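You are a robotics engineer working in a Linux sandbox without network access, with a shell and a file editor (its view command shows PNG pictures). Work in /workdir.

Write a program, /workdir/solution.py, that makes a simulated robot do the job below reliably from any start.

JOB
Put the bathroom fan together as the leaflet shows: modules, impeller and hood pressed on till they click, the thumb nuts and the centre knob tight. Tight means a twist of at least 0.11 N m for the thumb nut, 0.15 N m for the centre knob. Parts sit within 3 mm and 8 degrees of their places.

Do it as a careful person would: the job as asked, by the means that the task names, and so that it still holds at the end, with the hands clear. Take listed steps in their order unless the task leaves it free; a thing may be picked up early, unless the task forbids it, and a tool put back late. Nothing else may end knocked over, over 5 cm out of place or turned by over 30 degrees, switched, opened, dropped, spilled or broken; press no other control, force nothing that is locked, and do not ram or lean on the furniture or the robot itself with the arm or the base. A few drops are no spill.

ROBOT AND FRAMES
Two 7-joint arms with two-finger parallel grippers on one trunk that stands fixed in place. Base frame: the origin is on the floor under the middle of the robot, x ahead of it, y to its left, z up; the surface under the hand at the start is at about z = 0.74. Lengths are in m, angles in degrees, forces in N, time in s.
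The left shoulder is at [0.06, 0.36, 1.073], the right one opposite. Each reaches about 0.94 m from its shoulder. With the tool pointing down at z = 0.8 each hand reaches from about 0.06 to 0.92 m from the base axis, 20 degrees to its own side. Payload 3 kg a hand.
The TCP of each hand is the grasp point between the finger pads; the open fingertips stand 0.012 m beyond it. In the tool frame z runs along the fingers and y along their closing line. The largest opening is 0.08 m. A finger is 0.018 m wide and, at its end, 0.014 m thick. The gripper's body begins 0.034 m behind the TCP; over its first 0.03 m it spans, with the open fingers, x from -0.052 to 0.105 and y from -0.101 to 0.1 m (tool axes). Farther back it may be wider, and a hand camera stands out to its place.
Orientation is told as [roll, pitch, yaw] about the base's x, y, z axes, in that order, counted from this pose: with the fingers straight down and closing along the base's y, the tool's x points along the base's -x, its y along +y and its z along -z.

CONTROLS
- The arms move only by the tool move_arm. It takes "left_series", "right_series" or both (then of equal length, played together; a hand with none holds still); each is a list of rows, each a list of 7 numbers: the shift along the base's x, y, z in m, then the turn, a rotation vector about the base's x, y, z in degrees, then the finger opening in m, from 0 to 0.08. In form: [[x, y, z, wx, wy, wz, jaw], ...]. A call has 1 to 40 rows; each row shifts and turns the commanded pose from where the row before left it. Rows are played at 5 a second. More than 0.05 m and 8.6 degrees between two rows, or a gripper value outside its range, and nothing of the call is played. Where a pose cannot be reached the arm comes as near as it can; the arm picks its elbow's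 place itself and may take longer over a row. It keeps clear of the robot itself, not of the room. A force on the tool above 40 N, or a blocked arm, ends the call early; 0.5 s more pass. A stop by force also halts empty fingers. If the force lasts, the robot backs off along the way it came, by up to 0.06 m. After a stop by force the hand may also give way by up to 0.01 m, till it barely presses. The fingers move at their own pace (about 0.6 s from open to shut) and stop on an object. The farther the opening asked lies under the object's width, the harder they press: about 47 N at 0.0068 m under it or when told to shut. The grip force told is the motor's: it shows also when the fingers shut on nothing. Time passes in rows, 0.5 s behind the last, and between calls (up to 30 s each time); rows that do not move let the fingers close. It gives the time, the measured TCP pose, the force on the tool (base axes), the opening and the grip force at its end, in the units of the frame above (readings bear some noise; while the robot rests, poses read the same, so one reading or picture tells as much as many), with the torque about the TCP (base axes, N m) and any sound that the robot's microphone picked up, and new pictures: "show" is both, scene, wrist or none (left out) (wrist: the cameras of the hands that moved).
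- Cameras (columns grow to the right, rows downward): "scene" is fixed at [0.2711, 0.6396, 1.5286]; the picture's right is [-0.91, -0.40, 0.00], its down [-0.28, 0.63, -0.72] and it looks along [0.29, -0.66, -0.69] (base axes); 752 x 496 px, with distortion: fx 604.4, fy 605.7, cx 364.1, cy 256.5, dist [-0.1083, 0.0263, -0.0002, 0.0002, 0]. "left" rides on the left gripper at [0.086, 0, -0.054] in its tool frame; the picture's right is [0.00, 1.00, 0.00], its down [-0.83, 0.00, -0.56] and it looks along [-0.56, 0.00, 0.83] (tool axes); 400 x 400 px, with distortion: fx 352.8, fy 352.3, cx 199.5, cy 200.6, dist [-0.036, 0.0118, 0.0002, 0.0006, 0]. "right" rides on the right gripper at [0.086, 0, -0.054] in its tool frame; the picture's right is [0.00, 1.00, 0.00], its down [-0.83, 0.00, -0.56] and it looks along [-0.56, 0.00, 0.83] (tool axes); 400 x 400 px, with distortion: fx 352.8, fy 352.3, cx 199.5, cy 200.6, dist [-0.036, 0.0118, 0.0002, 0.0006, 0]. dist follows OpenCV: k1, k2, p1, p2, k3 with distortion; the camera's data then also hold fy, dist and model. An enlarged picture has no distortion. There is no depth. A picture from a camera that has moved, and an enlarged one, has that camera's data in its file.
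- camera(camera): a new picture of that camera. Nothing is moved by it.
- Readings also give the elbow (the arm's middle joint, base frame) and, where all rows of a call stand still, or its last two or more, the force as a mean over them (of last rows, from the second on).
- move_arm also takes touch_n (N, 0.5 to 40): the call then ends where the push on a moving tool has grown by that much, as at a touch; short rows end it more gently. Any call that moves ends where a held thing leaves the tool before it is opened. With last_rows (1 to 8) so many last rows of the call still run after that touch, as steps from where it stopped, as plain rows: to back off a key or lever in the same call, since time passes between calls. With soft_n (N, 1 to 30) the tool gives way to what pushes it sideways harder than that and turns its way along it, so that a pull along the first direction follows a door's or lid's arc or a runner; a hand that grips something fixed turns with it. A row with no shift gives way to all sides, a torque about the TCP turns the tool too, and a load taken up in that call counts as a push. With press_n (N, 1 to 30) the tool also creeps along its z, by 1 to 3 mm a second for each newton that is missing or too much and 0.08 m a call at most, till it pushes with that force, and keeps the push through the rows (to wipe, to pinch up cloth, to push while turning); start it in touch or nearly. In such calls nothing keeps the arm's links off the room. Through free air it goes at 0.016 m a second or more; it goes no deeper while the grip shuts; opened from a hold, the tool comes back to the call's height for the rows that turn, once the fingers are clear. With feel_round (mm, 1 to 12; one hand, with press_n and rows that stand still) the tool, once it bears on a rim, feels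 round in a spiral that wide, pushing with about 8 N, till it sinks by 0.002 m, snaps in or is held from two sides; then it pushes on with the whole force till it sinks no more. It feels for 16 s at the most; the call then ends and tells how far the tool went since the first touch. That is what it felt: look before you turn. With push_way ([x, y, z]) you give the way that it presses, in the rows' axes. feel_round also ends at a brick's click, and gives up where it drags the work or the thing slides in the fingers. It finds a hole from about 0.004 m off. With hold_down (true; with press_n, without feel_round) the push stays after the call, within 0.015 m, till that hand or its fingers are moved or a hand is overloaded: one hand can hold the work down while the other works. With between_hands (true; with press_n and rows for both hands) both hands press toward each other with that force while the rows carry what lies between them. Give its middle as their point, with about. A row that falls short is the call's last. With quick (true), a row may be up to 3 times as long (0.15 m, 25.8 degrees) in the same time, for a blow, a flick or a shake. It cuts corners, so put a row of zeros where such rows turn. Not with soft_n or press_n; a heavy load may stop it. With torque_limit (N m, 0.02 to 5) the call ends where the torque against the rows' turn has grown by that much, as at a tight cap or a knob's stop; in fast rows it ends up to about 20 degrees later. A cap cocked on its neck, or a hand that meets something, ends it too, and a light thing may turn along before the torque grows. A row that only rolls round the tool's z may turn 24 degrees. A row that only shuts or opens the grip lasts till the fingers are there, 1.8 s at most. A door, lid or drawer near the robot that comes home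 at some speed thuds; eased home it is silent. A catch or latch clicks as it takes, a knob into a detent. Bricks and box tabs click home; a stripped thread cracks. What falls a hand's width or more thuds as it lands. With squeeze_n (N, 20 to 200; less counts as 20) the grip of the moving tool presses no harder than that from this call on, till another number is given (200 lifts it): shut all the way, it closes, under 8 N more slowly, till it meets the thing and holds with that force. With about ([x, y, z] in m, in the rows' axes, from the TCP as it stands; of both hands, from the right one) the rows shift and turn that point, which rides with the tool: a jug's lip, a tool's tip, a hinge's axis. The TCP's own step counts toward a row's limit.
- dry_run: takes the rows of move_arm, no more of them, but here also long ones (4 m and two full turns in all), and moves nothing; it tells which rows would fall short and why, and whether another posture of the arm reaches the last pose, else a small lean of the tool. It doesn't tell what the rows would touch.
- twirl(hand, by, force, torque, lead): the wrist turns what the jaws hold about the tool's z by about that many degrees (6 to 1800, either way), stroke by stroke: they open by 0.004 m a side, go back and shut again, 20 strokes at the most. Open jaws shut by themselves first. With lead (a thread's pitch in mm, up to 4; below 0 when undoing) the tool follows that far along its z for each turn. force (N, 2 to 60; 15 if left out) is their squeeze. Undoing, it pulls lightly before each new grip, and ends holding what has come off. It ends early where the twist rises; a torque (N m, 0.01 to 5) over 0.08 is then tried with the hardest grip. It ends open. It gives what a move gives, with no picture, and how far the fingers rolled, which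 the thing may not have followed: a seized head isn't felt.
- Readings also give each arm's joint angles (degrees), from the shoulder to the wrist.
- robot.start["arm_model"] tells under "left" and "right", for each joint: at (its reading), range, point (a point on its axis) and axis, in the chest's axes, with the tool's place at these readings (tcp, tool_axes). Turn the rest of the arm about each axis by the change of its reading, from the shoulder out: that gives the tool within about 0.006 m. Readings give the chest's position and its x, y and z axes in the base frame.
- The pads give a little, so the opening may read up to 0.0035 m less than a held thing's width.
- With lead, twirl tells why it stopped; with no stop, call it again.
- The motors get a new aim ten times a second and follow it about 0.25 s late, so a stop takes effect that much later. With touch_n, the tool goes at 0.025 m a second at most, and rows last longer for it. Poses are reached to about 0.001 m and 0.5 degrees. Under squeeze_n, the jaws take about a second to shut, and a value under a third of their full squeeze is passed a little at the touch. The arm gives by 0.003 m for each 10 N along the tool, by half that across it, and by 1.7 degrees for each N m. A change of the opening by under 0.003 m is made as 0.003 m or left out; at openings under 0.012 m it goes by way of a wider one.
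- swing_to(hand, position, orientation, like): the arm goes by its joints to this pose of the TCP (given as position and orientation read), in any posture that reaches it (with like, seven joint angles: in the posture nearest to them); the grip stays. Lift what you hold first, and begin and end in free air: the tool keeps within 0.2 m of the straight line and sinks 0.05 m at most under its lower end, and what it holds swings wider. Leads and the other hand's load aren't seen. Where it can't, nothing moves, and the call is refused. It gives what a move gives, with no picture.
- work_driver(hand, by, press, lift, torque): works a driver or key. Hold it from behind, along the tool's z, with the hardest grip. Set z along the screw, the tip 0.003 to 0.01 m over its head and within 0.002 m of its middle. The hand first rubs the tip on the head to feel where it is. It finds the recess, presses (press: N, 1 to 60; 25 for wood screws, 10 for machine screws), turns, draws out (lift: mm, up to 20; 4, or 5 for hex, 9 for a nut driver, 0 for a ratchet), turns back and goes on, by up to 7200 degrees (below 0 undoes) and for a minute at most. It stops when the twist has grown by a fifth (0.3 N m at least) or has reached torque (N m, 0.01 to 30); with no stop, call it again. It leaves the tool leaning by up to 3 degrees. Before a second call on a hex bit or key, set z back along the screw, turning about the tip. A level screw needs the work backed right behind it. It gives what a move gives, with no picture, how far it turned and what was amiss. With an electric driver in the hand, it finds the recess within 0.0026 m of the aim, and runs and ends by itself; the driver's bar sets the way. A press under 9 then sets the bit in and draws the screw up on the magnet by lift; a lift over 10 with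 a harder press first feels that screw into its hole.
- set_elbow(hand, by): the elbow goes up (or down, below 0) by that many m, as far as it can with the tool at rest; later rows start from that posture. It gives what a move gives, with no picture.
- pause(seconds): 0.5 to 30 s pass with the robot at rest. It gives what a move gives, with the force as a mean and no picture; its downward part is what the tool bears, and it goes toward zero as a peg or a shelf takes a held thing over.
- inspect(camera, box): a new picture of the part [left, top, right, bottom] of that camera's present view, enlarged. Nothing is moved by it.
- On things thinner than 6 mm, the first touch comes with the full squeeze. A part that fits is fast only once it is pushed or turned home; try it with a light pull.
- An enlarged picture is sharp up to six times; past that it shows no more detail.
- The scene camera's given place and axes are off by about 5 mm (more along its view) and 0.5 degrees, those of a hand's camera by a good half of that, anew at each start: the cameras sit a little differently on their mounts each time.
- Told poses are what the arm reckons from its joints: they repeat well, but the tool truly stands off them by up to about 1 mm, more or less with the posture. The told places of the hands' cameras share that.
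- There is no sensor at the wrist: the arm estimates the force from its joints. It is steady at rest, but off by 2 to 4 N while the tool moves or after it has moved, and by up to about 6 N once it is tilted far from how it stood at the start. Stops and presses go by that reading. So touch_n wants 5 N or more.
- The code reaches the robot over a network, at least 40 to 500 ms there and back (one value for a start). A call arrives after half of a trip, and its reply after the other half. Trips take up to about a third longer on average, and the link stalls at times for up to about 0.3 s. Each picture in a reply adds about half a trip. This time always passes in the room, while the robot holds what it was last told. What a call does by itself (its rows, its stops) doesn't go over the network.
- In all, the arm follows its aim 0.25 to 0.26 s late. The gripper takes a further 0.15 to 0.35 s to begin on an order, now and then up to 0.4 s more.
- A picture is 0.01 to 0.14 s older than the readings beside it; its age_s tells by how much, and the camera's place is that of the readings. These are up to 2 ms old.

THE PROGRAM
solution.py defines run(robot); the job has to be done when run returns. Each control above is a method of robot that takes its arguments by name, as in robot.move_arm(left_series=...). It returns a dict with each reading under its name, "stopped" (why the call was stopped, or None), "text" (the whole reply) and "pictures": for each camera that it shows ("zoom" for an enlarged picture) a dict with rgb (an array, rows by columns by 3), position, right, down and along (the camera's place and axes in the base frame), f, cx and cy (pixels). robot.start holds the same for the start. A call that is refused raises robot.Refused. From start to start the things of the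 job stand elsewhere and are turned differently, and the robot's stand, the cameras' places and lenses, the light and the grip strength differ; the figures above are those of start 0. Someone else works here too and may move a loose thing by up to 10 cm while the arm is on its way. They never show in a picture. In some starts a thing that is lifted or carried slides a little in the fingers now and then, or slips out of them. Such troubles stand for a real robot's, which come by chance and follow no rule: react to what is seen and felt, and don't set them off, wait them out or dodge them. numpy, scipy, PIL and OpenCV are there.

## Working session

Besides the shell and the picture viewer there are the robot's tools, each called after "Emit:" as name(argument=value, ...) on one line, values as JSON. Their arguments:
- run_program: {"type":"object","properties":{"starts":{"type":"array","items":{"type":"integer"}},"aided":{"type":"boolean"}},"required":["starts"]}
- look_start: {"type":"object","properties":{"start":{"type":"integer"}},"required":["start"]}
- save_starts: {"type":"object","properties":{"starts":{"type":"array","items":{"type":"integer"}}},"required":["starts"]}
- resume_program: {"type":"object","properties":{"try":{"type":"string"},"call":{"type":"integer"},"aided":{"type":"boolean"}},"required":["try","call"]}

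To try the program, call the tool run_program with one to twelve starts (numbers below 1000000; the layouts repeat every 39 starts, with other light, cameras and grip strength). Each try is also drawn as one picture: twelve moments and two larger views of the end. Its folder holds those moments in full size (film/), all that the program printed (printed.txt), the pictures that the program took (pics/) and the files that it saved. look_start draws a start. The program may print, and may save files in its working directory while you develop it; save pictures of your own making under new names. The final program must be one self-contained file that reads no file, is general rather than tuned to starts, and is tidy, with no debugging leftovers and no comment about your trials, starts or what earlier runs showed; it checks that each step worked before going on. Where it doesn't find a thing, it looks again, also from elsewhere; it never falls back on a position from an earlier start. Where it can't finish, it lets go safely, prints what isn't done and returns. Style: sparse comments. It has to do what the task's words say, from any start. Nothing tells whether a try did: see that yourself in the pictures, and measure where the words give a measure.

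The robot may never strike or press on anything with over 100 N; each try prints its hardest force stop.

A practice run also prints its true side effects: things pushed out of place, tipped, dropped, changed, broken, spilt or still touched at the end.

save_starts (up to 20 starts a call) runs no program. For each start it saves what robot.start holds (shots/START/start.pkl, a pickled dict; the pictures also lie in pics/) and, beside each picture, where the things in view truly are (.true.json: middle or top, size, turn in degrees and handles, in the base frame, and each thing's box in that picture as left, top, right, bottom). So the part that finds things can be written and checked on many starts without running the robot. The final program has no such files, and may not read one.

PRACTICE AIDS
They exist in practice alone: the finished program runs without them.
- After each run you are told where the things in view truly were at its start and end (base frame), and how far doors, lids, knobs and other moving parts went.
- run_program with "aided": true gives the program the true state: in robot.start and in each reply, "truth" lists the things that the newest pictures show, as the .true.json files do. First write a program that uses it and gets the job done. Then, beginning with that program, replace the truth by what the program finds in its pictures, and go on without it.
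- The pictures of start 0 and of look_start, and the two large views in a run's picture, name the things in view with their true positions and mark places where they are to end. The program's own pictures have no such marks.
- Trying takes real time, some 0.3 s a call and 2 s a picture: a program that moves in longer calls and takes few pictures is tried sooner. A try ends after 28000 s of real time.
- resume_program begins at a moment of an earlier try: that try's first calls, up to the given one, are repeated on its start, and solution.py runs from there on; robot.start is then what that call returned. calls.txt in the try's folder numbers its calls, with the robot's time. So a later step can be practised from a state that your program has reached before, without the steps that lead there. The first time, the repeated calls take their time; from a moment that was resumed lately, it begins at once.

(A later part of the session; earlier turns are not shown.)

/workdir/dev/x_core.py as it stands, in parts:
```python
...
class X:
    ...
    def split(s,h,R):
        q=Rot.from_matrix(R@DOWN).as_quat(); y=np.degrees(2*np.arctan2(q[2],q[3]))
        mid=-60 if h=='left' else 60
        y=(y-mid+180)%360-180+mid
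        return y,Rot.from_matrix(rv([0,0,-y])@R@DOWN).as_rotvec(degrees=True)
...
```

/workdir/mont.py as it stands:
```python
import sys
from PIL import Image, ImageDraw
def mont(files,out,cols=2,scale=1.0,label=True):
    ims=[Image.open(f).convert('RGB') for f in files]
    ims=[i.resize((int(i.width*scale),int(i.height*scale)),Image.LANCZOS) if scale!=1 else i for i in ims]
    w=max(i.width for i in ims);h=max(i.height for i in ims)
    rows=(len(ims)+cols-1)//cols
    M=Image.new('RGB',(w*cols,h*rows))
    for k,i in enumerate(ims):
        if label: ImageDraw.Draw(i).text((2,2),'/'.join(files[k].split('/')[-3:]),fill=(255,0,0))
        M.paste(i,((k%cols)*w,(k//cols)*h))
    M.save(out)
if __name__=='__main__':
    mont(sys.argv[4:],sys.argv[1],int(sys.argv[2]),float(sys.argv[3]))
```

```bash
cd /workdir; grep -n "== hood" -A60 runs/042_start71/log.txt | head -70 | cut -c1-200
```

```text
331:1418.1 #496  install ======== hood
332-1430.5 #499    see back plate 0.85/137 [666.8 -16.5  -0. ] y-98 l0 err[ 0.8 -0.5  0.5] tilt0
333-1430.5 #499   locate True J[ 12  30  15 102 -10  48 -42]
334-1430.5 #499   take_hold hood r[ 780.4 -269.5   95. ] y50 t0 cost 16
335-1435.2 #501    see hood 0.75/169 [ 787.9 -267.6   -0. ] y45 l0 err[-0.1 -0.6 -0. ] tilt0
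336-1435.2 #501   take_hold False
337-1439.5 #503    see back plate 0.90/136 [666.6 -16.2  -0. ] y-98 l0 err[ 0.6 -0.2  0.5] tilt0
338-1439.5 #503   locate True J[ 12  30  15 102 -11  49 -42]
339-1439.5 #503   take_hold hood r[ 787.9 -267.6   95. ] y50 t0 cost 13
340-1443.8 #505    see hood 0.75/170 [ 787.8 -267.3    0. ] y45 l0 err[-0.2 -0.3  0. ] tilt0
341-1449.4 #507   take_hold True hold [ 0.6  0.2 95. ] gap 29.3 J[  2  50   7  79  -6  52 -39]
342-1449.4 #507   insert r[666.6 -15.8  99. ] y87 t0
343-1453.7 #509    see_load hood 0.20/99 [666.5 -15.8  32.9] y81 l0 err[ 0.5 -0.1 -8.1] tilt1
344-1453.7 #509    see_load True ERR hood prior[ 0.2  0.2 -0.5] raw[ 0.1  0.1 -8.1] used[-0.4 -0.4 -0.4] hold [ 0.7  0.1 95. ] gap 29.3
345-1457.2 #511    feel True off[0.3 0.6] z 135.3 part 40.3 F[-1.   0.1  1.1] gap 29.3
346-1459.6 #513    see_load hood 0.20/104 [665.5 -17.7  32.1] y81 l1 err[-0.6 -0.6 -7.9] tilt1
347-1459.6 #513    see_load True ERR hood prior[ 0.7  0.7 -0. ] raw[-0.5  1.1 -7.9] used[0.1 0.4 0.1] hold [ 0.7  0.1 95. ] gap 29.3
348-1463.1 #515    feel True off[ 0.2 -0.2] z 135.0 part 40.0 F[ 0.1 -0.9  1. ] gap 29.3
349-1465.5 #517    see_load hood 0.16/95 [665.1 -18.5  33.9] y81 l1 err[-0.4  0.  -6.1] tilt1
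350-1465.5 #517    see_load True ERR hood prior[ 0.5  1.  -0.2] raw[ 0.2  1.  -6.1] used[ 0.2  0.4 -0. ] hold [ 0.7  0.  95. ] gap 29.3
351-1469.2 #519    feel True off[0.6 0.7] z 134.6 part 39.6 F[-1.1  0.2  0.6] gap 29.3
352-1471.6 #521    see_load hood 0.19/95 [664.9 -16.5  33.7] y81 l1 err[-0.7  0.1 -6.3] tilt1
353-1471.6 #521    see_load True ERR hood prior[ 0.6  1.3 -0.2] raw[ 0.2  1.3 -6.3] used[ 0.3  0.7 -0.3] hold [ 0.6  0.  95. ] gap 29.3
354-1475.0 #523    feel True off[-0.  -0.1] z 134.2 part 39.2 F[-1.4 -1.8  0.2] gap 29.3
355-1477.4 #525    see_load hood 0.18/95 [665.4 -17.4  33.4] y83 l0 err[-0.3 -0.2 -6.6] tilt1
356-1477.4 #525    see_load True ERR hood prior[ 0.1  1.  -0.3] raw[-0.   0.9 -6.6] used[-0.   0.6 -0.2] hold [ 0.6  0.  95. ] gap 29.3
357-1480.9 #527    feel True off[-0.  -0.3] z 134.2 part 39.2 F[-0.6 -1.   2.6] gap 29.3
358-1483.2 #529    see_load hood 0.20/94 [666.9 -16.   32.8] y83 l1 err[-0.7  0.4 -7.2] tilt1
359-1483.2 #529    see_load True ERR hood prior[0.5 1.5 0.3] raw[ 0.6  1.3 -7.2] used[ 0.2  0.9 -0.2] hold [ 0.6  0.1 95. ] gap 29.1
360-1486.7 #531    feel True off[0.1 0.2] z 134.4 part 39.4 F[-1.7 -0.1  0.4] gap 29.1
361-1489.1 #533    see_load hood 0.17/96 [665.4 -15.1  32. ] y82 l1 err[-0.3  0.5 -8. ] tilt1
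362-1489.1 #533    see_load True ERR hood prior[ 0.6  0.5 -0.5] raw[ 0.7  0.9 -8. ] used[ 0.2  0.1 -0.4] hold [ 0.6  0.  95. ] gap 29.1
363-1492.5 #535    feel True off[-0.3  0.5] z 133.8 part 38.8 F[ 0.6 -1.6  1.4] gap 29.1
364-1494.8 #537    see_load hood 0.17/93 [666.4 -18.1  33.5] y80 l1 err[-0.1  0.4 -6.6] tilt1
365-1494.8 #537    see_load True ERR hood prior[ 0.9  1.2 -0.1] raw[ 0.6  0.7 -6.6] used[ 0.3  0.2 -0.3] hold [ 0.6  0.  95. ] gap 29.1
366-1498.3 #539    feel True off[ 0.9 -0. ] z 134.2 part 39.2 F[-1.1 -0.3 -0.2] gap 29.3
367-1500.7 #541    see_load hood 0.19/94 [664.7 -18.9  33. ] y84 l0 err[ 0.   0.1 -7. ] tilt1
368-1500.7 #541    see_load True ERR hood prior[1.2 0.7 0.4] raw[ 0.4  0.6 -7. ] used[ 0.2  0.3 -0.4] hold [ 0.6  0.  95. ] gap 29.3
369-1504.1 #543    feel True off[-0.2 -0.5] z 133.5 part 38.5 F[-2.1  0.   1.9] gap 29.3
370-1506.4 #545    see_load hood 0.18/95 [667.  -13.9  32.5] y83 l1 err[-0.3  1.  -7.5] tilt1
371-1506.4 #545    see_load True ERR hood prior[ 1.3  1.  -0.3] raw[ 1.2  1.  -7.5] used[ 0.7  0.5 -0.4] hold [ 0.6  0.  95. ] gap 29.3
372-1509.9 #547    feel True off[0.1 0.5] z 133.4 part 38.4 F[-1.  -0.2  1.1] gap 29.3
373-1512.2 #549    see_load hood 0.92/87 [667.1 -15.9  39.9] y77 l0 err[ 0.6 -0.8 -0.1] tilt1
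374-1512.2 #549    see_load True ERR hood prior[0.5 0.6 2.3] raw[-0.5 -0.  -0.1] used[ 0.3  0.9 -0.7] hold [ 0.9  0.9 98.1] gap 29.0
375-1515.9 #551    feel True off[-0.4  0.4] z 137.3 part 39.2 F[ 0.  -0.8  2.1] gap 29.0
376-1518.3 #553    see_load hood 0.33/99 [667.3 -21.3  36.3] y82 l2 err[-1.   0.7 -4.7] tilt1
377-1518.3 #553    see_load True ERR hood prior[ 1.5  1.8 -1.1] raw[ 1.   1.6 -4.7] used[ 0.9  0.9 -1.1] hold [ 1.   0.2 98.1] gap 29.0
378-1521.7 #555    feel True off[-0.3 -0.2] z 137.7 part 39.6 F[-1.1 -0.9  0.3] gap 29.0
379-1521.7 #555    !! insert the hood does not go on
380-1521.7 #555   !! install the hood does not go on
381-1521.7 #555  recover RECOVER
382-1523.0 #556   put_down r[ 800.5 -279.4   98.1] y55 t0
383-1527.0 #558    see_load hood 0.51/98 [ 797.7 -284.1   14.4] y45 l3 err[-0.5 -0.9 -1.7] tilt1
384-1527.0 #558    see_load True ERR hood prior[ 0.2  0.8 -0.9] raw[-1.2  0.5 -1.7] used[ 0.2  0.4 -0.5] hold [ 1.   0.  98.2] gap 29.0
385-1530.3 #559    feel True off[ 0.5 -0.6] z 99.9 part 1.7 F[ 0.9 -1.4 -0.7] gap 29.0
386-1534.3 #563    see hood 0.72/176 [ 798.7 -281.8    0. ] y45 l0 err[ 0.7 -0.8  0. ] tilt0
387:1534.3 #563  install ======== hood
388-1538.8 #565    see back plate 0.94/136 [667.  -16.6  -0. ] y-98 l0 err[ 0.  -0.6  0.5] tilt0
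389-1538.8 #565   locate True J[ 11  31  16 102 -11  49 -42]
390-1538.8 #565   take_hold hood r[ 798.7 -281.8   96.9] y90 t15 cost 11
391-1543.2 #567    see hood 0.77/164 [ 798.8 -282.4    0. ] y44 l0 err[ 0.8 -1.4  0. ] tilt0
392-1548.6 #569   take_hold True hold [25.1  0.  93.6] gap 29.3 J[-12  53  21  77  -2  52 -88]
393-1548.6 #569   insert r[666.9 -16.6 100.9] y37 t15
394-1552.8 #571    see_load hood 0.22/116 [668.6 -14.4  34. ] y-8 l1 err[ 0.7 -0.2 -6. ] tilt1
395-1552.8 #571    see_load True ERR hood prior[0.2 0.3 0.4] raw[ 0.8 -0.2 -6. ] used[-0.3 -0.2  0.4] hold [25.  -0.1 93.5] gap 29.3
396-1556.2 #573    feel True off[-0.4  0.2] z 136.4 part 39.6 F[-0.1 -0.9  1.8] gap 29.3
397-1558.5 #575    see_load hood 0.22/117 [668.7 -15.1  33.9] y-9 l1 err[-0.1 -0.2 -6.1] tilt1
398-1558.5 #575    see_load True ERR hood prior[-0.9  0.5  0.2] raw[ 0.1  0.3 -6.1] used[-1.   0.1  0.2] hold [24.9 -0.1 93.5] gap 29.3
399-1561.9 #577    feel True off[ 0.1 -0.5] z 136.7 part 39.9 F[-3.3 -0.7 -0.4] gap 29.3
400-1564.2 #579    see_load hood 0.23/116 [667.8 -15.8  33.5] y-8 l2 err[ 0.5  0.2 -6.5] tilt1
```

View /workdir/runs/042_start71/film.png

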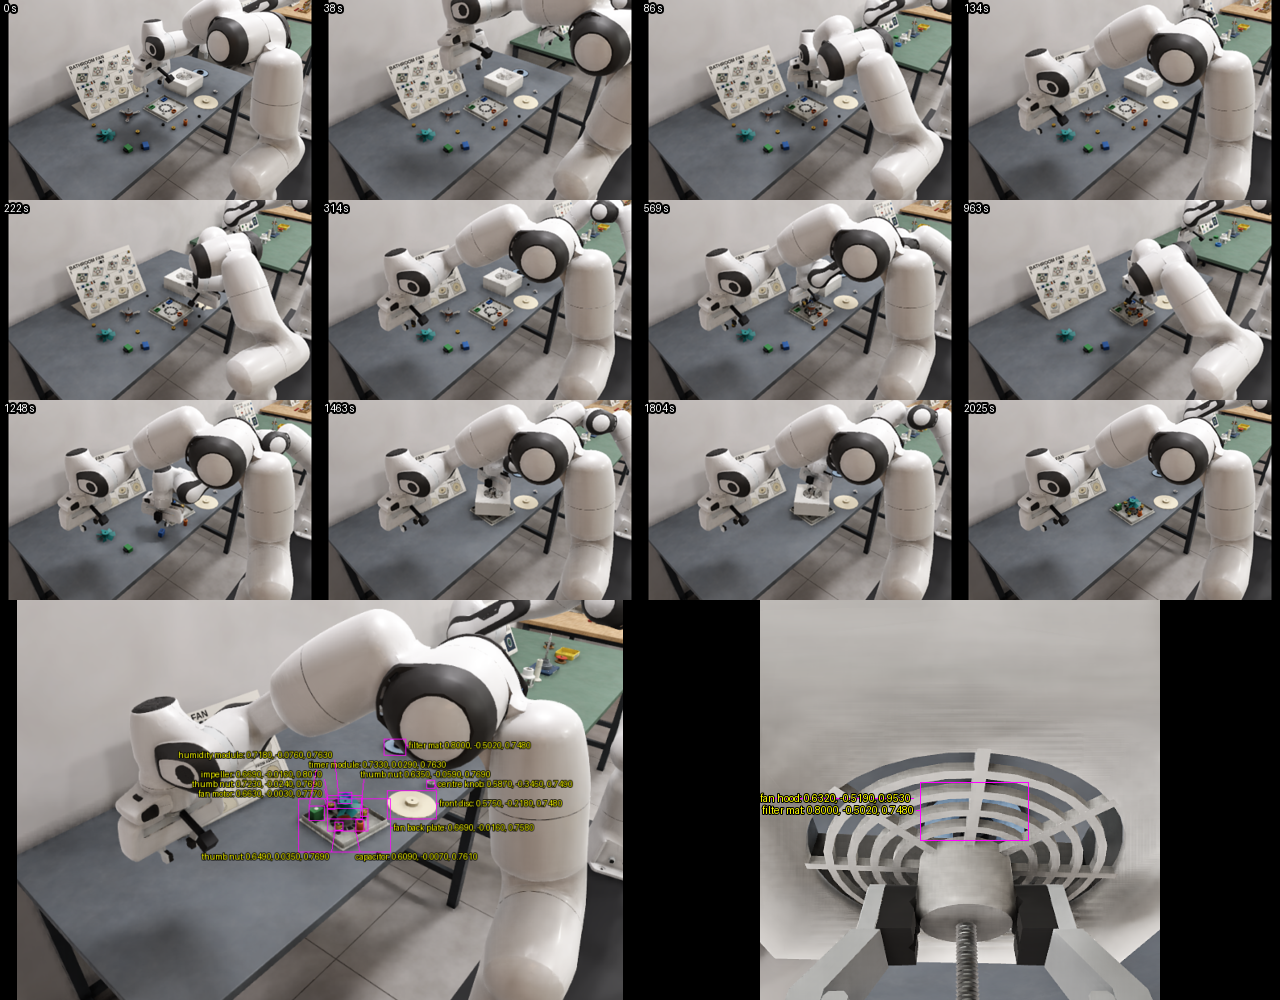

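```bash
cd /workdir; grep -n "identify hood" runs/042_start71/log.txt | cut -c1-200; grep -h "identify hood" runs/0{37,42}_start*/log.txt | awk '{print $5, $(NF-4),$(NF-3),$(NF-2),$(NF-1)}' | grep -v "^0\.[012]" | tr '\n' ';'; ls runs/042_start71/x_*hood* | head -3; python3 mont.py tmp/m.png 3 1 runs/042_start65/x_0012_identify_hood.jpg runs/042_start65/x_0018_identify_hood.jpg runs/042_start65/x_0024_identify_hood.jpg $(ls runs/042_start71/x_*identify_hood* | head -2) runs/042_start71/x_0501_see_hood.jpg
```

```text
3:   7.3 #5   identify hood 0.43/157 [ 774.4 -265.2   -0. ] y-0 l0 err[-5.6  7.8 -0. ] tilt0
4:   7.3 #6   identify hood 0.07/216 [604.   31.4   0. ] y9 l0 err[-176.   304.4    0. ] tilt0
7:  14.9 #9   identify hood 0.35/204 [ 770.2 -271.9   -0. ] y-0 l0 err[-9.8  1.1 -0. ] tilt0
8:  14.9 #10   identify hood 0.04/218 [ 610.5 -296.6    0. ] y8 l0 err[-169.5  -23.6    0. ] tilt0
10:  20.3 #13   identify hood 0.39/168 [ 768.  -266.5   -0. ] y-0 l0 err[-12.    6.5  -0. ] tilt0
11:  20.3 #14   identify hood 0.06/181 [ 634.7 -240.7    0. ] y15 l0 err[-145.3   32.3    0. ] tilt0
13:  27.4 #17   identify hood 0.50/166 [ 774.4 -275.1   -0. ] y-0 l0 err[-5.6 -2.1 -0. ] tilt0
14:  27.4 #18   identify hood 0.08/210 [ 662.9 -311.     0. ] y7 l0 err[-117.1  -38.     0. ] tilt0
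16:  37.0 #22   identify hood 0.04/196 [459.2 199.   -0. ] y24 l0 err[-320.8  472.    -0. ] tilt0
17:  37.0 #23   identify hood 0.05/202 [807.2 307.3   0. ] y74 l0 err[ 27.2 580.3   0. ] tilt0
19:  42.4 #26   identify hood 0.11/187 [377.5  -5.   -0. ] y0 l0 err[-402.5  268.    -0. ] tilt0
20:  42.4 #27   identify hood 0.04/174 [797.5  91.5   0. ] y76 l0 err[ 17.5 364.5   0. ] tilt0
22:  48.3 #30   identify hood 0.05/205 [579.9 -20.6   0. ] y9 l0 err[-200.1  252.4    0. ] tilt0
23:  48.3 #31   identify hood 0.07/161 [ 804.8 -129.5   -0. ] y11 l0 err[ 24.8 143.5  -0. ] tilt0
26:  55.2 #34   identify hood 0.04/221 [622.9 364.9   0. ] y46 l0 err[-157.1  637.9    0. ] tilt0
27:  55.2 #35   identify hood 0.01/198 [606.1 489.6   0. ] y76 l0 err[-173.9  762.6    0. ] tilt0
29:  60.9 #38   identify hood 0.06/190 [454.8 171.1  -0. ] y69 l0 err[-325.2  444.1   -0. ] tilt0
30:  60.9 #39   identify hood 0.14/225 [459.3 309.4   0. ] y0 l0 err[-320.7  582.4    0. ] tilt0
32:  66.5 #42   identify hood 0.22/203 [397.5   4.6   0. ] y0 l0 err[-382.5  277.6    0. ] tilt0
34:  71.6 #45   identify hood 0.14/188 [540.1  -6.6   0. ] y-1 l0 err[-239.9  266.4    0. ] tilt0
35:  71.6 #46   identify hood 0.97/125 [ 780.4 -269.5   -0. ] y45 l0 err[ 0.4  3.5 -0. ] tilt0
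1.00/207 err[-3.4 -2.5 -0. ];0.77/127 err[-1.7 5.7 -0. ];1.00/200 1.3 -0.2 0. ];1.00/156 err[-0.9 3.7 -0. ];1.00/205 err[-4. -0.3 0. ];0.97/158 err[-5.5 1. -0. ];1.00/176 1.1 0.7 -0. ];1.00/183 err[-0.1 -2.6 0. ];0.99/182 err[-3.3 -3.2 -0. ];1.00/200 err[-0.1 -2.2 -0. ];0.59/205 err[-6.9 -0.7 -0. ];1.00/210 err[-0.5 -0.8 0. ];1.00/204 0.4 -2.5 0. ];0.89/174 0.5 -2.7 0. ];1.00/205 err[2.6 1.4 0. ];1.00/203 4.1 -4.1 0. ];0.36/206 err[-7.9 1.7 -0. ];0.46/144 err[-9.3 5.4 -0. ];0.43/188 err[-3.3 -2. -0. ];0.40/192 err[-6.5 3.5 -0. ];0.50/144 err[-9. 7.5 -0. ];0.41/204 err[-1.5 -0.2 -0. ];0.37/190 err[-7.2 1.2 -0. ];0.33/206 err[-2.4 -2.8 -0. ];1.00/161 err[-0.7 3.2 -0. ];0.66/206 err[-3.4 2.5 -0. ];0.79/152 err[-6.2 1. -0. ];0.43/157 err[-5.6 7.8 -0. ];0.35/204 err[-9.8 1.1 -0. ];0.39/168 err[-12. 6.5 -0. ];0.50/166 err[-5.6 -2.1 -0. ];0.97/125 0.4 3.5 -0. ];1.00/138 1. -5.5 0. ];0.98/184 err[-2.2 -0.3 -0. ];0.63/204 err[-6.1 -1.4 -0. ];runs/042_start71/x_0005_identify_hood.jpg
runs/042_start71/x_0006_identify_hood.jpg
runs/042_start71/x_0009_identify_hood.jpg
```

View /workdir/tmp/m.png

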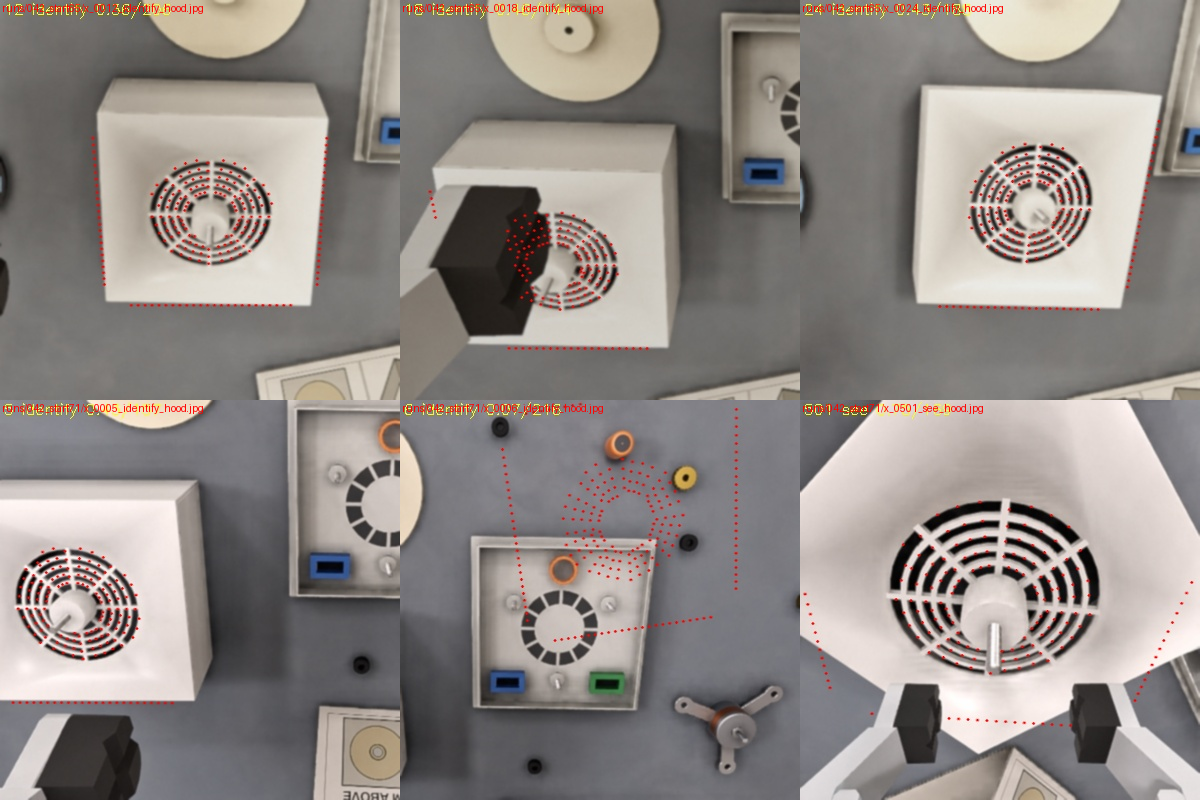

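```bash
cd /workdir; n=$(grep -n "left the tool" runs/042_start73/log.txt | head -1 | cut -d: -f1); sed -n "$((n-8)),$((n+26))p" runs/042_start73/log.txt | cut -c1-190; echo ...; grep -n "cannot find" -A16 runs/042_start73/log.txt | cut -c1-230 | tail -18; ls runs/042_start73/x_*identify_nut* | sed -n 3,14p | tr '\n' ' '
```

```text
 301.7 #176     see back plate 0.97/258 [678.7  28.4  -0. ] y-93 l0 err[-1.3  0.4  0.5] tilt0
 301.7 #176    locate True J[ 39  42 -13  94  17  40 -41]
 301.7 #177   check motor 0.69/154 [678.4  28.6   8.5] y27 l0 err[-0.4  0.   0.2] tilt0
 301.7 #177  install ======== thumb nut
 301.7 #177   take_hold thumb nut l[597.4 162.6  14. ] y-60 t0 cost 1
 305.8 #179    see thumb nut 0.89/83 [596.6 162.6   0. ] y0 l0 err[-0.4 -0.4  0. ] tilt0
 310.8 #181   take_hold True hold [ 0.1  0.  14.1] gap 19.1 J[ 34  37 -12 119  18  25 -52]
 310.8 #181   insert l[733.7  25.2  37.1] y-48 t0
 313.3 #182      > ['stopped in row 8 (left hand): the held thing left the tool; the commanded pose is now the measured one']
 313.3 #182    !! insert the left hand was stopped: stopped in row 8 (left hand): the held thing left the tool; the commanded pose is now the measured one
 313.3 #182   !! install the left hand was stopped: stopped in row 8 (left hand): the held thing left the tool; the commanded pose is now the measured one
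 313.3 #182  recover RECOVER
 315.6 #184   seek thumb nut
 318.3 #185    scan l[617.1 189.3 260.7] y-60 t0
 318.3 #186    rummage thumb nut
 318.3 #188     identify thumb nut 0.28/83 [455.2 166.   10. ] y75 l90 err[ -99.  -113.5    4. ] tilt0
 318.3 #189     identify thumb nut 0.25/83 [482.4 130.5  10. ] y180 l90 err[ -77.5 -141.5    4. ] tilt0
 318.3 #190     identify thumb nut 0.29/83 [455.3 166.1  10. ] y75 l90 err[ -98.9 -113.5    4. ] tilt0
 318.3 #191     identify thumb nut 0.39/18 [490.2 -19.3  10. ] y-96 l90 err[-175.7 -112.7   -5. ] tilt54
 318.3 #192     identify thumb nut 0.30/23 [490.3  -7.8  10. ] y-95 l90 err[-175.7 -101.2   -5. ] tilt54
 318.3 #193     identify thumb nut 0.23/43 [ 516.  -141.3   10. ] y77 l90 err[-138.2 -236.7   -5. ] tilt54
 318.3 #194     identify thumb nut 0.14/72 [481.3  38.2  10. ] y76 l90 err[-172.9  -57.3   -5. ] tilt54
 318.3 #195     identify thumb nut 1.00/4 [692.7  31.7  14. ] y-15 l90 err[ 31.2 -68.1  -1. ] tilt54
 318.3 #196     identify thumb nut 0.55/58 [620.1  30.2  14. ] y101 l90 err[-34.  -62.6  -1. ] tilt54
 318.3 #197     identify thumb nut 0.27/78 [666.   88.5  14. ] y-124 l90 err[ 1.1 -2.1 -1. ] tilt54
 318.3 #198     identify thumb nut 0.38/58 [655.9  95.9  14. ] y61 l90 err[ 1.1 -1.  -1. ] tilt54
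 318.3 #199     identify thumb nut 1.00/8 [675.3  17.1  14. ] y-98 l90 err[  9.4 -76.1  -1. ] tilt54
 318.3 #200     identify thumb nut 0.23/82 [704.9  53.1  14. ] y-148 l90 err[ 41.8 -35.8  -1. ] tilt54
 318.3 #201     identify thumb nut 0.12/58 [ 627.1 -206.6   13. ] y55 l90 err[ -28.  -304.1   -2. ] tilt54
 330.1 #202    scan l[520.2 320.4 430.2] y0 t14
 333.2 #204    scan l[429.4 150.  430.2] y-0 t14
 336.8 #206    scan l[660.   60.  430.3] y-0 t14
 341.4 #208    scan l[689.5 450.8 430.1] y-0 t14
 349.9 #211    scan r[659.1 -58.9 429.1] y0 t14
 353.9 #213    scan r[ 519.5 -320.2  429.1] y0 t14
...
405: 557.0 #484    !! seek cannot find the thumb nut
406: 557.0 #484   !! recover cannot find the thumb nut
407- 557.0 #484  recover RECOVER
408- 574.5 #486  install ======== thumb nut
409- 578.8 #487   scan r[660.3 -59.8 429.5] y0 t14
410- 582.8 #489   scan r[ 520.9 -319.2  429.9] y-0 t14
411- 586.0 #491   scan r[ 430.5 -150.   430.2] y-0 t14
412- 590.8 #493   scan r[ 690.  -450.3  429.8] y0 t14
413- 597.9 #496   scan l[520.4 320.2 430.2] y0 t14
414- 601.1 #498   scan l[430.  150.5 429.9] y0 t14
415- 604.6 #500   scan l[660.2  60.1 429.8] y0 t14
416- 609.2 #502   scan l[690.3 451.  430.6] y0 t14
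417- 612.6 #504   scan l[519.7 320.  380.3] y-45 t14
418- 612.6 #505   rummage thumb nut
419- 612.6 #507    identify thumb nut 0.18/82 [326.5 297.8   0. ] y0 l0 err[-233.5   19.8    0. ] tilt0
420- 612.6 #508    identify thumb nut 0.17/82 [282.1 273.   10. ] y166 l90 err[-276.5    0.8    4. ] tilt0
421- 612.6 #509    identify thumb nut 0.16/82 [306.6 232.1  10. ] y135 l90 err[-249.2  -41.7    4. ] tilt0
422- 612.6 #510    identify thumb nut 0.23/82 [362.7 261.4  10. ] y120 l90 err[-192.2  -13.6    4. ] tilt0
runs/042_start73/x_0071_identify_nut.jpg runs/042_start73/x_0188_identify_nut.jpg runs/042_start73/x_0189_identify_nut.jpg runs/042_start73/x_0190_identify_nut.jpg runs/042_start73/x_0191_identify_nut.jpg runs/042_start73/x_0192_identify_nut.jpg runs/042_start73/x_0193_identify_nut.jpg runs/042_start73/x_0194_identify_nut.jpg runs/042_start73/x_0195_identify_nut.jpg runs/042_start73/x_0196_identify_nut.jpg runs/042_start73/x_0197_identify_nut.jpg runs/042_start73/x_0198_identify_nut.jpg 
```

```bash
cd /workdir; for s in 55 66 69 77; do echo "=== $s"; grep -n "left the tool" runs/042_start$s/log.txt | grep '>' | cut -d: -f1 | while read n; do sed -n "$((n-4)),$((n+22))p" runs/042_start$s/log.txt | grep -v "!!\|identify .* 0\.[0-4]\|locate\|back plate" | cut -c1-150 | head -13; echo; done; done
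```

```text
=== 55
 294.0 #219   take_hold rubber bush r[ 499.6 -199.4   13.5] y60 t0 cost 0
 296.0 #221    see rubber bush 1.00/58 [ 499.5 -199.7   -0. ] y60 l0 err[-0.5  0.3 -0. ] tilt0
 300.8 #223   take_hold True hold [-0.2 -0.1 13.4] gap 12.3 J[  2  28  14 140 -26  15 -22]
 300.8 #223   insert r[621.5 -97.7  23.4] y67 t0
 302.4 #224      > ['stopped in row 5 (right hand): the held thing left the tool; the commanded pose is now the measured one']
 302.4 #224  recover RECOVER
 304.4 #226   seek rubber bush
 307.3 #227    scan r[ 483.6 -269.2  260. ] y60 t0
 307.3 #229     identify rubber bush 1.00/58 [ 515.5 -184.5   -0. ] y0 l0 err[-0.5  0.5 -0. ] tilt0
 307.3 #229  install ======== rubber bush
 307.3 #229   take_hold rubber bush r[ 515.5 -184.5   13.5] y70 t0 cost 1
 311.2 #231    see rubber bush 1.00/58 [ 515.5 -184.8   -0. ] y0 l0 err[-0.5  0.2 -0. ] tilt0
 316.2 #233   take_hold True hold [ 0.1 -0.  13.6] gap 12.6 J[  2  30  15 136 -26  16 -30]

=== 66
1243.6 #402    take_hold timer module l[768.1 220.4  19. ] y-134 t52 cost 125
1251.6 #404     see timer module 0.47/78 [790. 243.  11.] y-44 l90 err[-0.5  0.   0. ] tilt90
1257.7 #406    take_hold True hold [12.8 -0.  29.1] gap 36.0 J[  -8   62   35   89 -106   66  -50]
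1257.7 #406    put_down l[508.  157.3  30.9] y-75 t38
1262.8 #407       > ['stopped in row 21 (left hand): the held thing left the tool; the commanded pose is now the measured one']
1262.8 #407  recover RECOVER
1265.7 #409   seek timer module
1268.9 #410    scan l[464.3 264.1 260.8] y-60 t0
1268.9 #412  install ======== timer module
1268.9 #412   ferry timer module [572.4 161.6  11. ] y-3 l90
1268.9 #412    take_hold timer module l[576.4 143.3  19.5] y-3 t0 cost 41
1279.1 #414     see timer module 0.88/103 [571.4 162.3  11. ] y-3 l90 err[-0.6  0.3  0. ] tilt90
1285.3 #416    take_hold True hold [ 4.5 18.   7.8] gap 35.0 J[-21  46  41 119 -53  36  55]

1486.7 #518   take_hold filter mat r[ 613.  -495.6   18. ] y40 t0 cost 13
1493.2 #520    see filter mat 0.48/131 [ 611.9 -494.1    0.1] y0 l0 err[-1.1  0.9 -0.4] tilt0
1499.5 #522   take_hold True hold [-0.2 -0.1 17.8] gap 46.6 J[-15  36   1 120  -1  24 -53]
1499.5 #522   insert r[677.8  24.1  99.8] y75 t0
1502.4 #523      > ['stopped in row 10 (right hand): the held thing left the tool; the commanded pose is now the measured one']
1502.4 #523  recover RECOVER
1505.4 #525   seek filter mat
1508.8 #526    scan r[ 548.6 -374.6  261.4] y45 t0
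1508.8 #528  install ======== filter mat
1515.1 #530    see hood 1.00/202 [677.9  24.3   4.3] y-10 l0 err[-1.1  0.3  0.3] tilt0
1515.1 #530   take_hold filter mat r[ 628.8 -361.7   18. ] y40 t0 cost 13
1520.8 #532    see filter mat 0.58/132 [ 628.4 -361.4    0.1] y0 l0 err[-0.6  0.6 -0.4] tilt0
1527.0 #534   take_hold True hold [-0.4 -0.  17.4] gap 46.2 J[ -4  36   3 121  -5  24 -37]

=== 69
 400.5 #216   take_hold thumb nut l[592.5  91.5  14.7] y-70 t5 cost 2
 405.3 #218    see thumb nut 0.94/82 [592.4  91.    0. ] y0 l0 err[-0.6 -0.   0. ] tilt0
 410.9 #220   take_hold True hold [ 1.   0.1 14.9] gap 18.7 J[ 21  38   5 117   1  22 -45]
 410.9 #220   insert l[682.6 -72.4  37.9] y-79 t5
 412.8 #221      > ['stopped in row 5 (left hand): the held thing left the tool; the commanded pose is now the measured one']
 412.8 #221  recover RECOVER
 415.6 #223   seek thumb nut
 418.7 #224    scan l[549.8 163.3 260.5] y-60 t0
 418.7 #226    rummage thumb nut
 418.7 #236     identify thumb nut 0.71/42 [668.5 -21.3  14. ] y-62 l90 err[  49.2 -106.1    5. ] tilt90
 436.8 #241     see thumb nut 0.76/63 [619.8  81.9  10. ] y-90 l90 err[-0.2 -0.2  1. ] tilt90
 436.8 #241  install ======== thumb nut
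 436.8 #241   take_hold thumb nut l[755.3 364.9  14.7] y-40 t5 cost 3

=== 77
1607.0 #600   take_hold front disc r[ 533.8 -401.7   18. ] y40 t0 cost 0
1611.8 #602    see front disc 0.89/96 [ 533.9 -401.7   -0. ] y0 l0 err[-0.1 -0.7 -0. ] tilt0
1617.5 #604   take_hold True hold [ 0.7  0.  17.7] gap 39.3 J[ -7  27   1 139  -3  14 -43]
1617.5 #604   insert r[ 596.6 -121.4  117.7] y64 t0
1619.8 #605      > ['stopped in row 7 (right hand): the held thing left the tool; the commanded pose is now the measured one']
1619.8 #605  recover RECOVER
1622.8 #607   seek front disc
1625.8 #608    scan r[ 464.6 -397.7  260.6] y45 t0
1625.8 #610  install ======== front disc
1631.1 #612    see hood 1.00/72 [ 596.2 -122.     4.5] y-6 l0 err[ 0.1 -2.   0.5] tilt0
1631.1 #612   take_hold front disc r[ 543.1 -353.5   18. ] y40 t0 cost 1
1636.3 #614    see front disc 0.88/96 [ 543.3 -353.5   -0. ] y0 l0 err[ 0.3 -1.5 -0. ] tilt0
1642.5 #616   take_hold True hold [ 0.6 -0.1 18.1] gap 39.3 J[ -3  28   3 138  -4  15 -36]
```

```bash
cd /workdir; for s in 55 69 77; do echo "=== $s"; n=$(grep -n "insert the .* does not go on" runs/042_start$s/log.txt | head -1 | cut -d: -f1); sed -n "$((n-64)),$((n))p" runs/042_start$s/log.txt | grep "ERR\|feel\|insert\|back plate" | sed 's/raw\[[^]]*\]//; s/see_load //; s/^ *[0-9.]* //; s/  */ /g' | cut -c1-120 | awk 'NR<=14 || /insert/'; done
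```

```text
=== 55
#151 insert r[618.4 -98.4 23.8] y52 t0
#153 see back plate 1.00/212 [653. -55.4 0. ] y-98 l0 err[ 0. -0.4 0.5] tilt0
#154 True ERR bush prior[ 0.6 -0.4 -0. ] used[ 0.7 -0.1 -0.1] hold [ 0.2 0.2 13.7] gap 12.6
#156 feel True off[0.6 0.2] z 50.2 part 36.5 F[-1.5 -2.1 -0.4] gap 12.6
#158 see back plate 0.96/206 [652.6 -55.3 0. ] y-98 l0 err[-0.4 -0.3 0.5] tilt0
#159 True ERR bush prior[ 0.5 -0.2 0.6] used[ 0.6 -0.2 0.6] hold [ 0.1 0.2 13.7] gap 12.6
#161 feel True off[0.4 0.5] z 50.8 part 37.1 F[ 0.2 -2. -1.1] gap 12.3
#163 see back plate 0.99/205 [653.1 -55.3 0. ] y-98 l0 err[ 0.1 -0.3 0.5] tilt0
#164 True ERR bush prior[-0.4 0.2 -0.1] used[-0.3 0.2 -0.1] hold [ 0.1 0.2 13.7] gap 12.3
#166 feel True off[-0.4 -0.3] z 50.8 part 37.1 F[-1.9 -1. 1.8] gap 12.3
#168 see back plate 1.00/215 [653.4 -55.3 0. ] y-98 l0 err[-0.6 -0.3 0.5] tilt0
#169 True ERR bush prior[ 0.8 -0.4 -0.5] used[ 0.9 -0.3 -0.5] hold [ 0. 0.2 13.7] gap 12.3
#171 feel True off[0.2 0.7] z 50.9 part 37.2 F[-0.9 -1.6 -1.1] gap 12.3
#173 see back plate 0.96/205 [653.4 -55.2 0. ] y-98 l0 err[-0.6 -0.2 0.5] tilt0
#211 !! insert the rubber bush does not go on
=== 69
#76 insert l[679.4 -68.9 24.4] y-10 t5
#78 see back plate 1.00/161 [674.3 -14. 0. ] y-175 l0 err[ 0.3 -0. 0.5] tilt0
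#79 True ERR bush prior[0.4 0.1 0.1] used[0.5 0.1 0.1] hold [ 1.6 0. 14.3] gap 13.0
#81 feel True off[ 0.8 -0.7] z 50.2 part 35.8 F[-0.6 1.1 0.5] gap 13.0
#83 see back plate 0.99/163 [674.2 -14.8 0. ] y-175 l0 err[-0.8 0.2 0.5] tilt0
#84 True ERR bush prior[0.4 0.1 0.2] used[0.4 0.1 0.2] hold [ 1.6 0. 14.3] gap 13.0
#86 feel True off[ 0.3 -0.3] z 50.2 part 35.9 F[-1.4 0. 0.5] gap 13.0
#88 see back plate 0.99/161 [674. -14.7 0. ] y-175 l0 err[-1. 0.3 0.5] tilt0
#89 True ERR bush prior[ 1.6 -0.3 -0. ] used[ 1.5 -0.2 -0.1] hold [ 1.6 0.1 14.2] gap 13.0
#91 feel True off[0.1 0.1] z 51.1 part 36.8 F[-0.4 0.1 0.6] gap 13.0
#93 see back plate 0.99/163 [674.7 -15.2 0. ] y-175 l0 err[-0.3 -0.2 0.5] tilt0
#94 True ERR bush prior[0.9 0.8 0.2] used[0.9 0.8 0.3] hold [ 1.5 0.1 14.2] gap 13.0
#96 feel True off[ 0.4 -0.5] z 50.3 part 36.0 F[ 0. 0.9 -0.5] gap 13.0
#98 see back plate 0.99/161 [675.1 -16. -0. ] y-175 l0 err[-0.9 -0. 0.5] tilt0
#136 !! insert the rubber bush does not go on
=== 77
#400 insert r[ 652.2 -173.1 37.6] y85 t0
#402 see back plate 0.84/103 [ 599.5 -115. -0. ] y-95 l0 err[-0.5 -1. 0.5] tilt0
#403 True ERR module prior[-0.3 0.1 -0.9] used[ 0.2 -0.3 -0.5] hold [-0.7 -0.4 32.3] gap 21.2
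#405 feel True off[0.5 0.4] z 46.8 part 14.5 F[-0.3 -0.2 1.4] gap 21.2
#407 see back plate 0.91/103 [ 599.1 -115.1 -0. ] y-95 l0 err[ 0.1 -1.1 0.5] tilt0
#408 True ERR module prior[0.7 0.5 2.8] used[0.5 0.4 0.6] hold [-0.5 -0.5 34.6] gap 21.2
#410 feel True off[0.1 0.2] z 46.6 part 12.0 F[-0.2 0.3 0.5] gap 21.2
#412 see back plate 0.90/103 [ 599.1 -115. -0. ] y-94 l0 err[ 0.1 -1. 0.5] tilt0
#413 True ERR module prior[-0. 0.4 0.6] used[-0.2 0.3 0.6] hold [-0.5 -0.6 34.6] gap 21.2
#415 feel True off[ 0.1 -0.1] z 49.6 part 15.0 F[-0.4 0.9 1.6] gap 21.2
#417 see back plate 0.88/106 [ 599.1 -115. -0. ] y-95 l0 err[ 0.1 -1. 0.5] tilt0
#418 True ERR module prior[0.1 0.5 1.1] used[0. 0.4 1.2] hold [-0.5 -0.6 34.6] gap 21.2
#420 feel True off[-0.2 -0. ] z 45.9 part 11.3 F[-0.8 0. -0.9] gap 21.2
#422 see back plate 0.88/112 [ 598. -115. -0.] y-95 l0 err[-0. -1. 0.5] tilt0
#460 !! insert the humidity module does not go on
```

```bash
cd /workdir; n=$(grep -n "row 38" runs/042_start71/log.txt | head -1 | cut -d: -f1); sed -n "$((n-8)),$((n+26))p" runs/042_start71/log.txt | grep -v '!!' | cut -c1-170; echo; grep -n "out of reach" runs/042_start73/log.txt | head -5 | cut -c1-200;  n=$(grep -n "out of reach" runs/042_start73/log.txt | head -1 | cut -d: -f1); sed -n "$((n-30)),$((n))p" runs/042_start73/log.txt | grep -v identify | cut -c1-150
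```

```text
 249.1 #136    locate True J[28 40  1 99 -1 42 43]
 249.1 #137   check rubber bush 0.96/55 [647.2  35.9   9.7] y14 l0 err[ 0.2 -0.1 -0.3] tilt0
 249.1 #137  install ======== rubber bush
 249.1 #137   ferry rubber bush [876.5 -36.5  -0. ] y0 l0
 249.1 #137    take_hold rubber bush r[876.5 -36.5  16.5] y200 t40 cost 118
 267.8 #141     see rubber bush 1.00/58 [875.9 -37.3   0. ] y0 l0 err[-0.1 -0.3  0. ] tilt0
 274.1 #143    take_hold True hold [-10.6   0.   12.4] gap 13.3 J[   9   87   26   40  -50   18 -156]
 274.1 #143    put_down r[ 669.9 -400.2   16.3] y60 t40
 283.0 #144       > ['stopped in row 38 (right hand): the force on the tool passed its limit at 47 N (the readings are from after the stop); the command']
 283.0 #144  recover RECOVER
 284.4 #145   put_down r[ 670.  -399.8   16.3] y-90 t40
 290.1 #147    see_load rubber bush 0.65/34 [ 670.1 -402.5   12.7] y-90 l0 err[ 0.2 -2.5 -4.3] tilt1
 290.1 #147    see_load True ERR bush prior[ 0.9 -0.4 -0.3] raw[ 2.   0.  -4.3] used[ 1.   0.1 -0.4] hold [-10.6   0.   12.4] gap 13.3
 293.6 #148    feel True off[-0.5 -0.2] z 16.2 part -0.1 F[-0.7 -1.6  1.2] gap 13.3
 298.0 #152    see rubber bush 1.00/58 [ 670.1 -400.4    0. ] y-90 l0 err[ 0.1 -1.4  0. ] tilt0
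 298.0 #152  install ======== rubber bush
 298.0 #152   take_hold rubber bush r[ 670.1 -400.4   13.5] y40 t0 cost 0
 304.1 #154    see rubber bush 1.00/58 [ 670.2 -399.8   -0. ] y-90 l0 err[ 0.2 -0.8 -0. ] tilt0
 308.0 #155  recover RECOVER
 310.9 #157  install ======== rubber bush
 310.9 #157   take_hold rubber bush r[ 670.2 -399.8   14.2] y70 t5 cost 2
 314.0 #159    see rubber bush 1.00/58 [ 669.9 -399.9   -0. ] y-90 l0 err[-0.1 -0.9 -0. ] tilt0
 318.1 #160  recover RECOVER
 320.9 #162  install ======== rubber bush
 320.9 #162   take_hold rubber bush r[ 669.9 -399.9   15.4] y20 t15 cost 10
 325.2 #164    see rubber bush 0.95/58 [ 669.8 -399.8   -0. ] y-90 l0 err[-0.2 -0.8 -0. ] tilt0
 331.3 #166   take_hold True hold [ 3.9 -0.  15. ] gap 13.3 J[ -8  39   5 119  20   8 -43]
 331.3 #166   insert r[644.6 -59.5  25.5] y-46 t15

547: 727.1 #643     > ['right hand out of reach, approached as far as the arm can: row 15 (row 15: joint 1 at its end (1 is at the shoulder); short by 0.0']
548: 728.0 #644     > ['right hand out of reach, approached as far as the arm can: row 1 (row 1: joint 1 at its end (1 is at the shoulder); short by 0.007']
549: 728.0 #644   !! install the right hand was stopped: out of reach
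551: 729.9 #646     > ['right hand out of reach, approached as far as the arm can: row 1 (row 1: joint 1 at its end (1 is at the shoulder); short by 0.028']
552: 731.0 #647   !! recover the right hand was stopped: out of reach
 708.6 #619   scan r[ 689.6 -450.4  379.2] y-45 t14
 708.6 #620   rummage thumb nut
 727.1 #643     > ['right hand out of reach, approached as far as the arm can: row 15 (row 15: joint 1 at its end (1 is at the shoulder); short by 0.0
```

```bash
cd /workdir; cat > tmp/tries.py <<'E'
import glob,re,sys,collections
runs=sys.argv[1:]
T=collections.defaultdict(list)
for r in runs:
  for f in sorted(glob.glob(f'/workdir/runs/{r}_start*/log.txt')):
    s=f.split('start')[1].split('/')[0]; kind=None; n=0; on=False
    for l in open(f):
        if 'take_hold True' in l: gap=float(re.search(r'gap (\S+)',l)[1])
        m=re.search(r'========\s*(.*)',l)
        if m: kind=m[1].strip()
        m=re.search(r' insert ([lr])\[.*t(\d+)',l)
        if m: n=0; on=True; tag=m[1]+m[2]
        if on and ' feel ' in l: n+=1
        if on and (' press ' in l or '!! insert' in l):
            on=False
            if n: T[kind].append((s,n if ' press ' in l else -n,gap,tag))
for k,v in T.items():
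    print(k,len(v),'first',sum(x[1]==1 for x in v),' '.join(f"{s}:{n}({g},{t})" if k=='rubber bush' else f"{s}:{n}" for s,n,g,t in v if n!=1 or k=='rubber bush'))
E
python3 tmp/tries.py 037 042; n=$(grep -n "insert the .* does not go on" runs/042_start55/log.txt | head -1 | cut -d: -f1); sed -n "$((n-64)),$((n+18))p" runs/042_start55/log.txt | grep "ERR\|feel\|insert" | sed 's/raw\[[^]]*\]//; s/see_load //; s/^ *[0-9.]* //; s/  */ /g; s/hold.*//; s/True//g' | cut -c1-75 | paste - - | head -20
```

```text
rubber bush 70 first 50 0:-6(13.2,r0) 10:-6(12.8,l0) 10:2(12.6,l0) 10:3(12.6,r0) 10:1(12.3,l15) 11:1(13.4,r0) 11:1(12.8,r15) 11:1(13.7,l0) 12:1(12.3,r0) 12:2(12.5,l0) 12:2(12.5,l0) 13:1(12.8,l5) 13:1(12.8,l0) 13:1(13.4,r0) 14:2(13.0,l0) 14:2(13.2,l5) 14:2(13.4,l0) 2:1(12.5,l5) 2:1(12.5,l0) 2:1(12.9,r0) 3:2(13.7,l0) 3:1(13.7,l0) 3:1(12.9,l5) 4:1(13.4,l0) 4:2(13.4,l0) 4:1(13.0,l0) 7:1(13.4,r0) 7:2(13.2,l5) 7:1(13.4,l0) 8:1(12.9,l0) 8:1(13.6,l0) 8:1(13.6,r0) 9:1(13.6,l0) 9:1(13.6,l0) 9:1(12.7,l0) 55:1(12.9,l5) 55:7(12.9,l0) 55:-12(12.6,r0) 55:1(12.6,r0) 59:1(12.7,l0) 59:1(12.5,l0) 59:1(13.5,l10) 61:2(12.9,l5) 61:1(13.1,l0) 61:1(13.7,l0) 63:1(12.2,r0) 63:1(12.2,r0) 63:2(12.2,l0) 66:1(12.3,l0) 66:2(12.5,l5) 66:1(13.0,l0) 67:1(13.4,r0) 67:1(13.6,r0) 67:1(13.0,r0) 69:-12(13.1,l5) 69:1(12.6,l5) 69:1(12.4,l0) 69:1(13.1,r0) 71:2(13.7,l5) 71:1(12.9,l0) 71:1(13.3,r15) 73:1(13.3,r10) 73:1(12.8,r0) 73:1(13.7,l0) 74:1(13.6,l0) 74:1(13.3,l0) 74:1(13.6,l0) 77:1(12.8,r0) 77:2(12.8,r0) 77:1(12.6,r0)
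motor 23 first 20 4:4 7:-6 7:4
thumb nut 63 first 60 2:2 61:2 63:2
humidity module 22 first 19 59:2 71:2 77:-12
timer module 21 first 18 11:2 13:2 2:2
capacitor 22 first 22 
impeller 25 first 18 11:-6 12:2 2:6 7:-6 59:2 61:2 71:2
hood 24 first 18 71:-12 71:-12 71:-12 71:-12 71:-12 71:-12
filter mat 18 first 18 
front disc 18 first 18 
centre knob 18 first 15 13:2 3:2 69:3
#151 insert r[618.4 -98.4 23.8] y52 t0	#154  ERR bush prior[ 0.6 -0.4 -0. ] used[ 0.7 -0.1 -0.1] 
#156 feel  off[0.6 0.2] z 50.2 part 36.5 F[-1.5 -2.1 -0.4] gap 12.6	#159  ERR bush prior[ 0.5 -0.2 0.6] used[ 0.6 -0.2 0.6] 
#161 feel  off[0.4 0.5] z 50.8 part 37.1 F[ 0.2 -2. -1.1] gap 12.3	#164  ERR bush prior[-0.4 0.2 -0.1] used[-0.3 0.2 -0.1] 
#166 feel  off[-0.4 -0.3] z 50.8 part 37.1 F[-1.9 -1. 1.8] gap 12.3	#169  ERR bush prior[ 0.8 -0.4 -0.5] used[ 0.9 -0.3 -0.5] 
#171 feel  off[0.2 0.7] z 50.9 part 37.2 F[-0.9 -1.6 -1.1] gap 12.3	#174  ERR bush prior[ 0.6 -0.5 -0. ] used[ 0.6 -0.5 -0. ] 
#176 feel  off[ 0.2 -0.3] z 50.7 part 37.0 F[ 1.4 -1.2 -0.3] gap 12.3	#179  ERR bush prior[-0. -0.4 -0.1] used[-0. -0.4 -0.1] 
#181 feel  off[-0.2 0.4] z 50.2 part 36.5 F[-0.5 -1.6 -0.8] gap 12.3	#184  ERR bush prior[ 1.1 0.8 -0.5] used[ 1.1 0.8 -0.5] 
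#186 feel  off[0.4 0.2] z 50.6 part 37.0 F[-0.8 -0.8 0.9] gap 12.3	#189  ERR bush prior[ 1. 0.5 -0. ] used[ 1. 0.6 -0.1] 
#191 feel  off[ 0.4 -0.4] z 50.6 part 37.0 F[-0.9 -1.1 -1.6] gap 12.3	#194  ERR bush prior[0.6 0.3 0. ] used[0.7 0.2 0.1] 
#196 feel  off[-0.2 -0.3] z 50.9 part 37.3 F[ 0.8 -1.6 0.2] gap 12.3	#199  ERR bush prior[ 0.7 -0.4 -0.5] used[ 0.8 -0.3 -0.5] 
#201 feel  off[0.1 0.2] z 50.6 part 37.0 F[ 0.3 0.8 -0.4] gap 12.3	#204  ERR bush prior[ 1. 0.3 -0.5] used[ 1. 0.3 -0.4] 
#206 feel  off[ 0.3 -0.2] z 50.7 part 37.1 F[-0.5 -3.2 0. ] gap 12.3	#209  ERR bush prior[-0.1 0.5 -0.3] used[-0. 0.5 -0.3] 
#211 feel  off[0.1 0.2] z 50.4 part 36.8 F[ 0.4 -1.6 -1.8] gap 12.3	#211 !! insert the rubber bush does not go on
#214  ERR bush prior[-0.6 0.1 -0.5] used[-0.3 0.6 -0.4] 	#215 feel  off[-0.1 0.1] z 13.4 part -0.2 F[-0.4 -2.8 0.6] gap 12.3
#223 insert r[621.5 -97.7 23.4] y67 t0	#224 !! insert the right hand was stopped: stopped in row 5 (right hand): t
```

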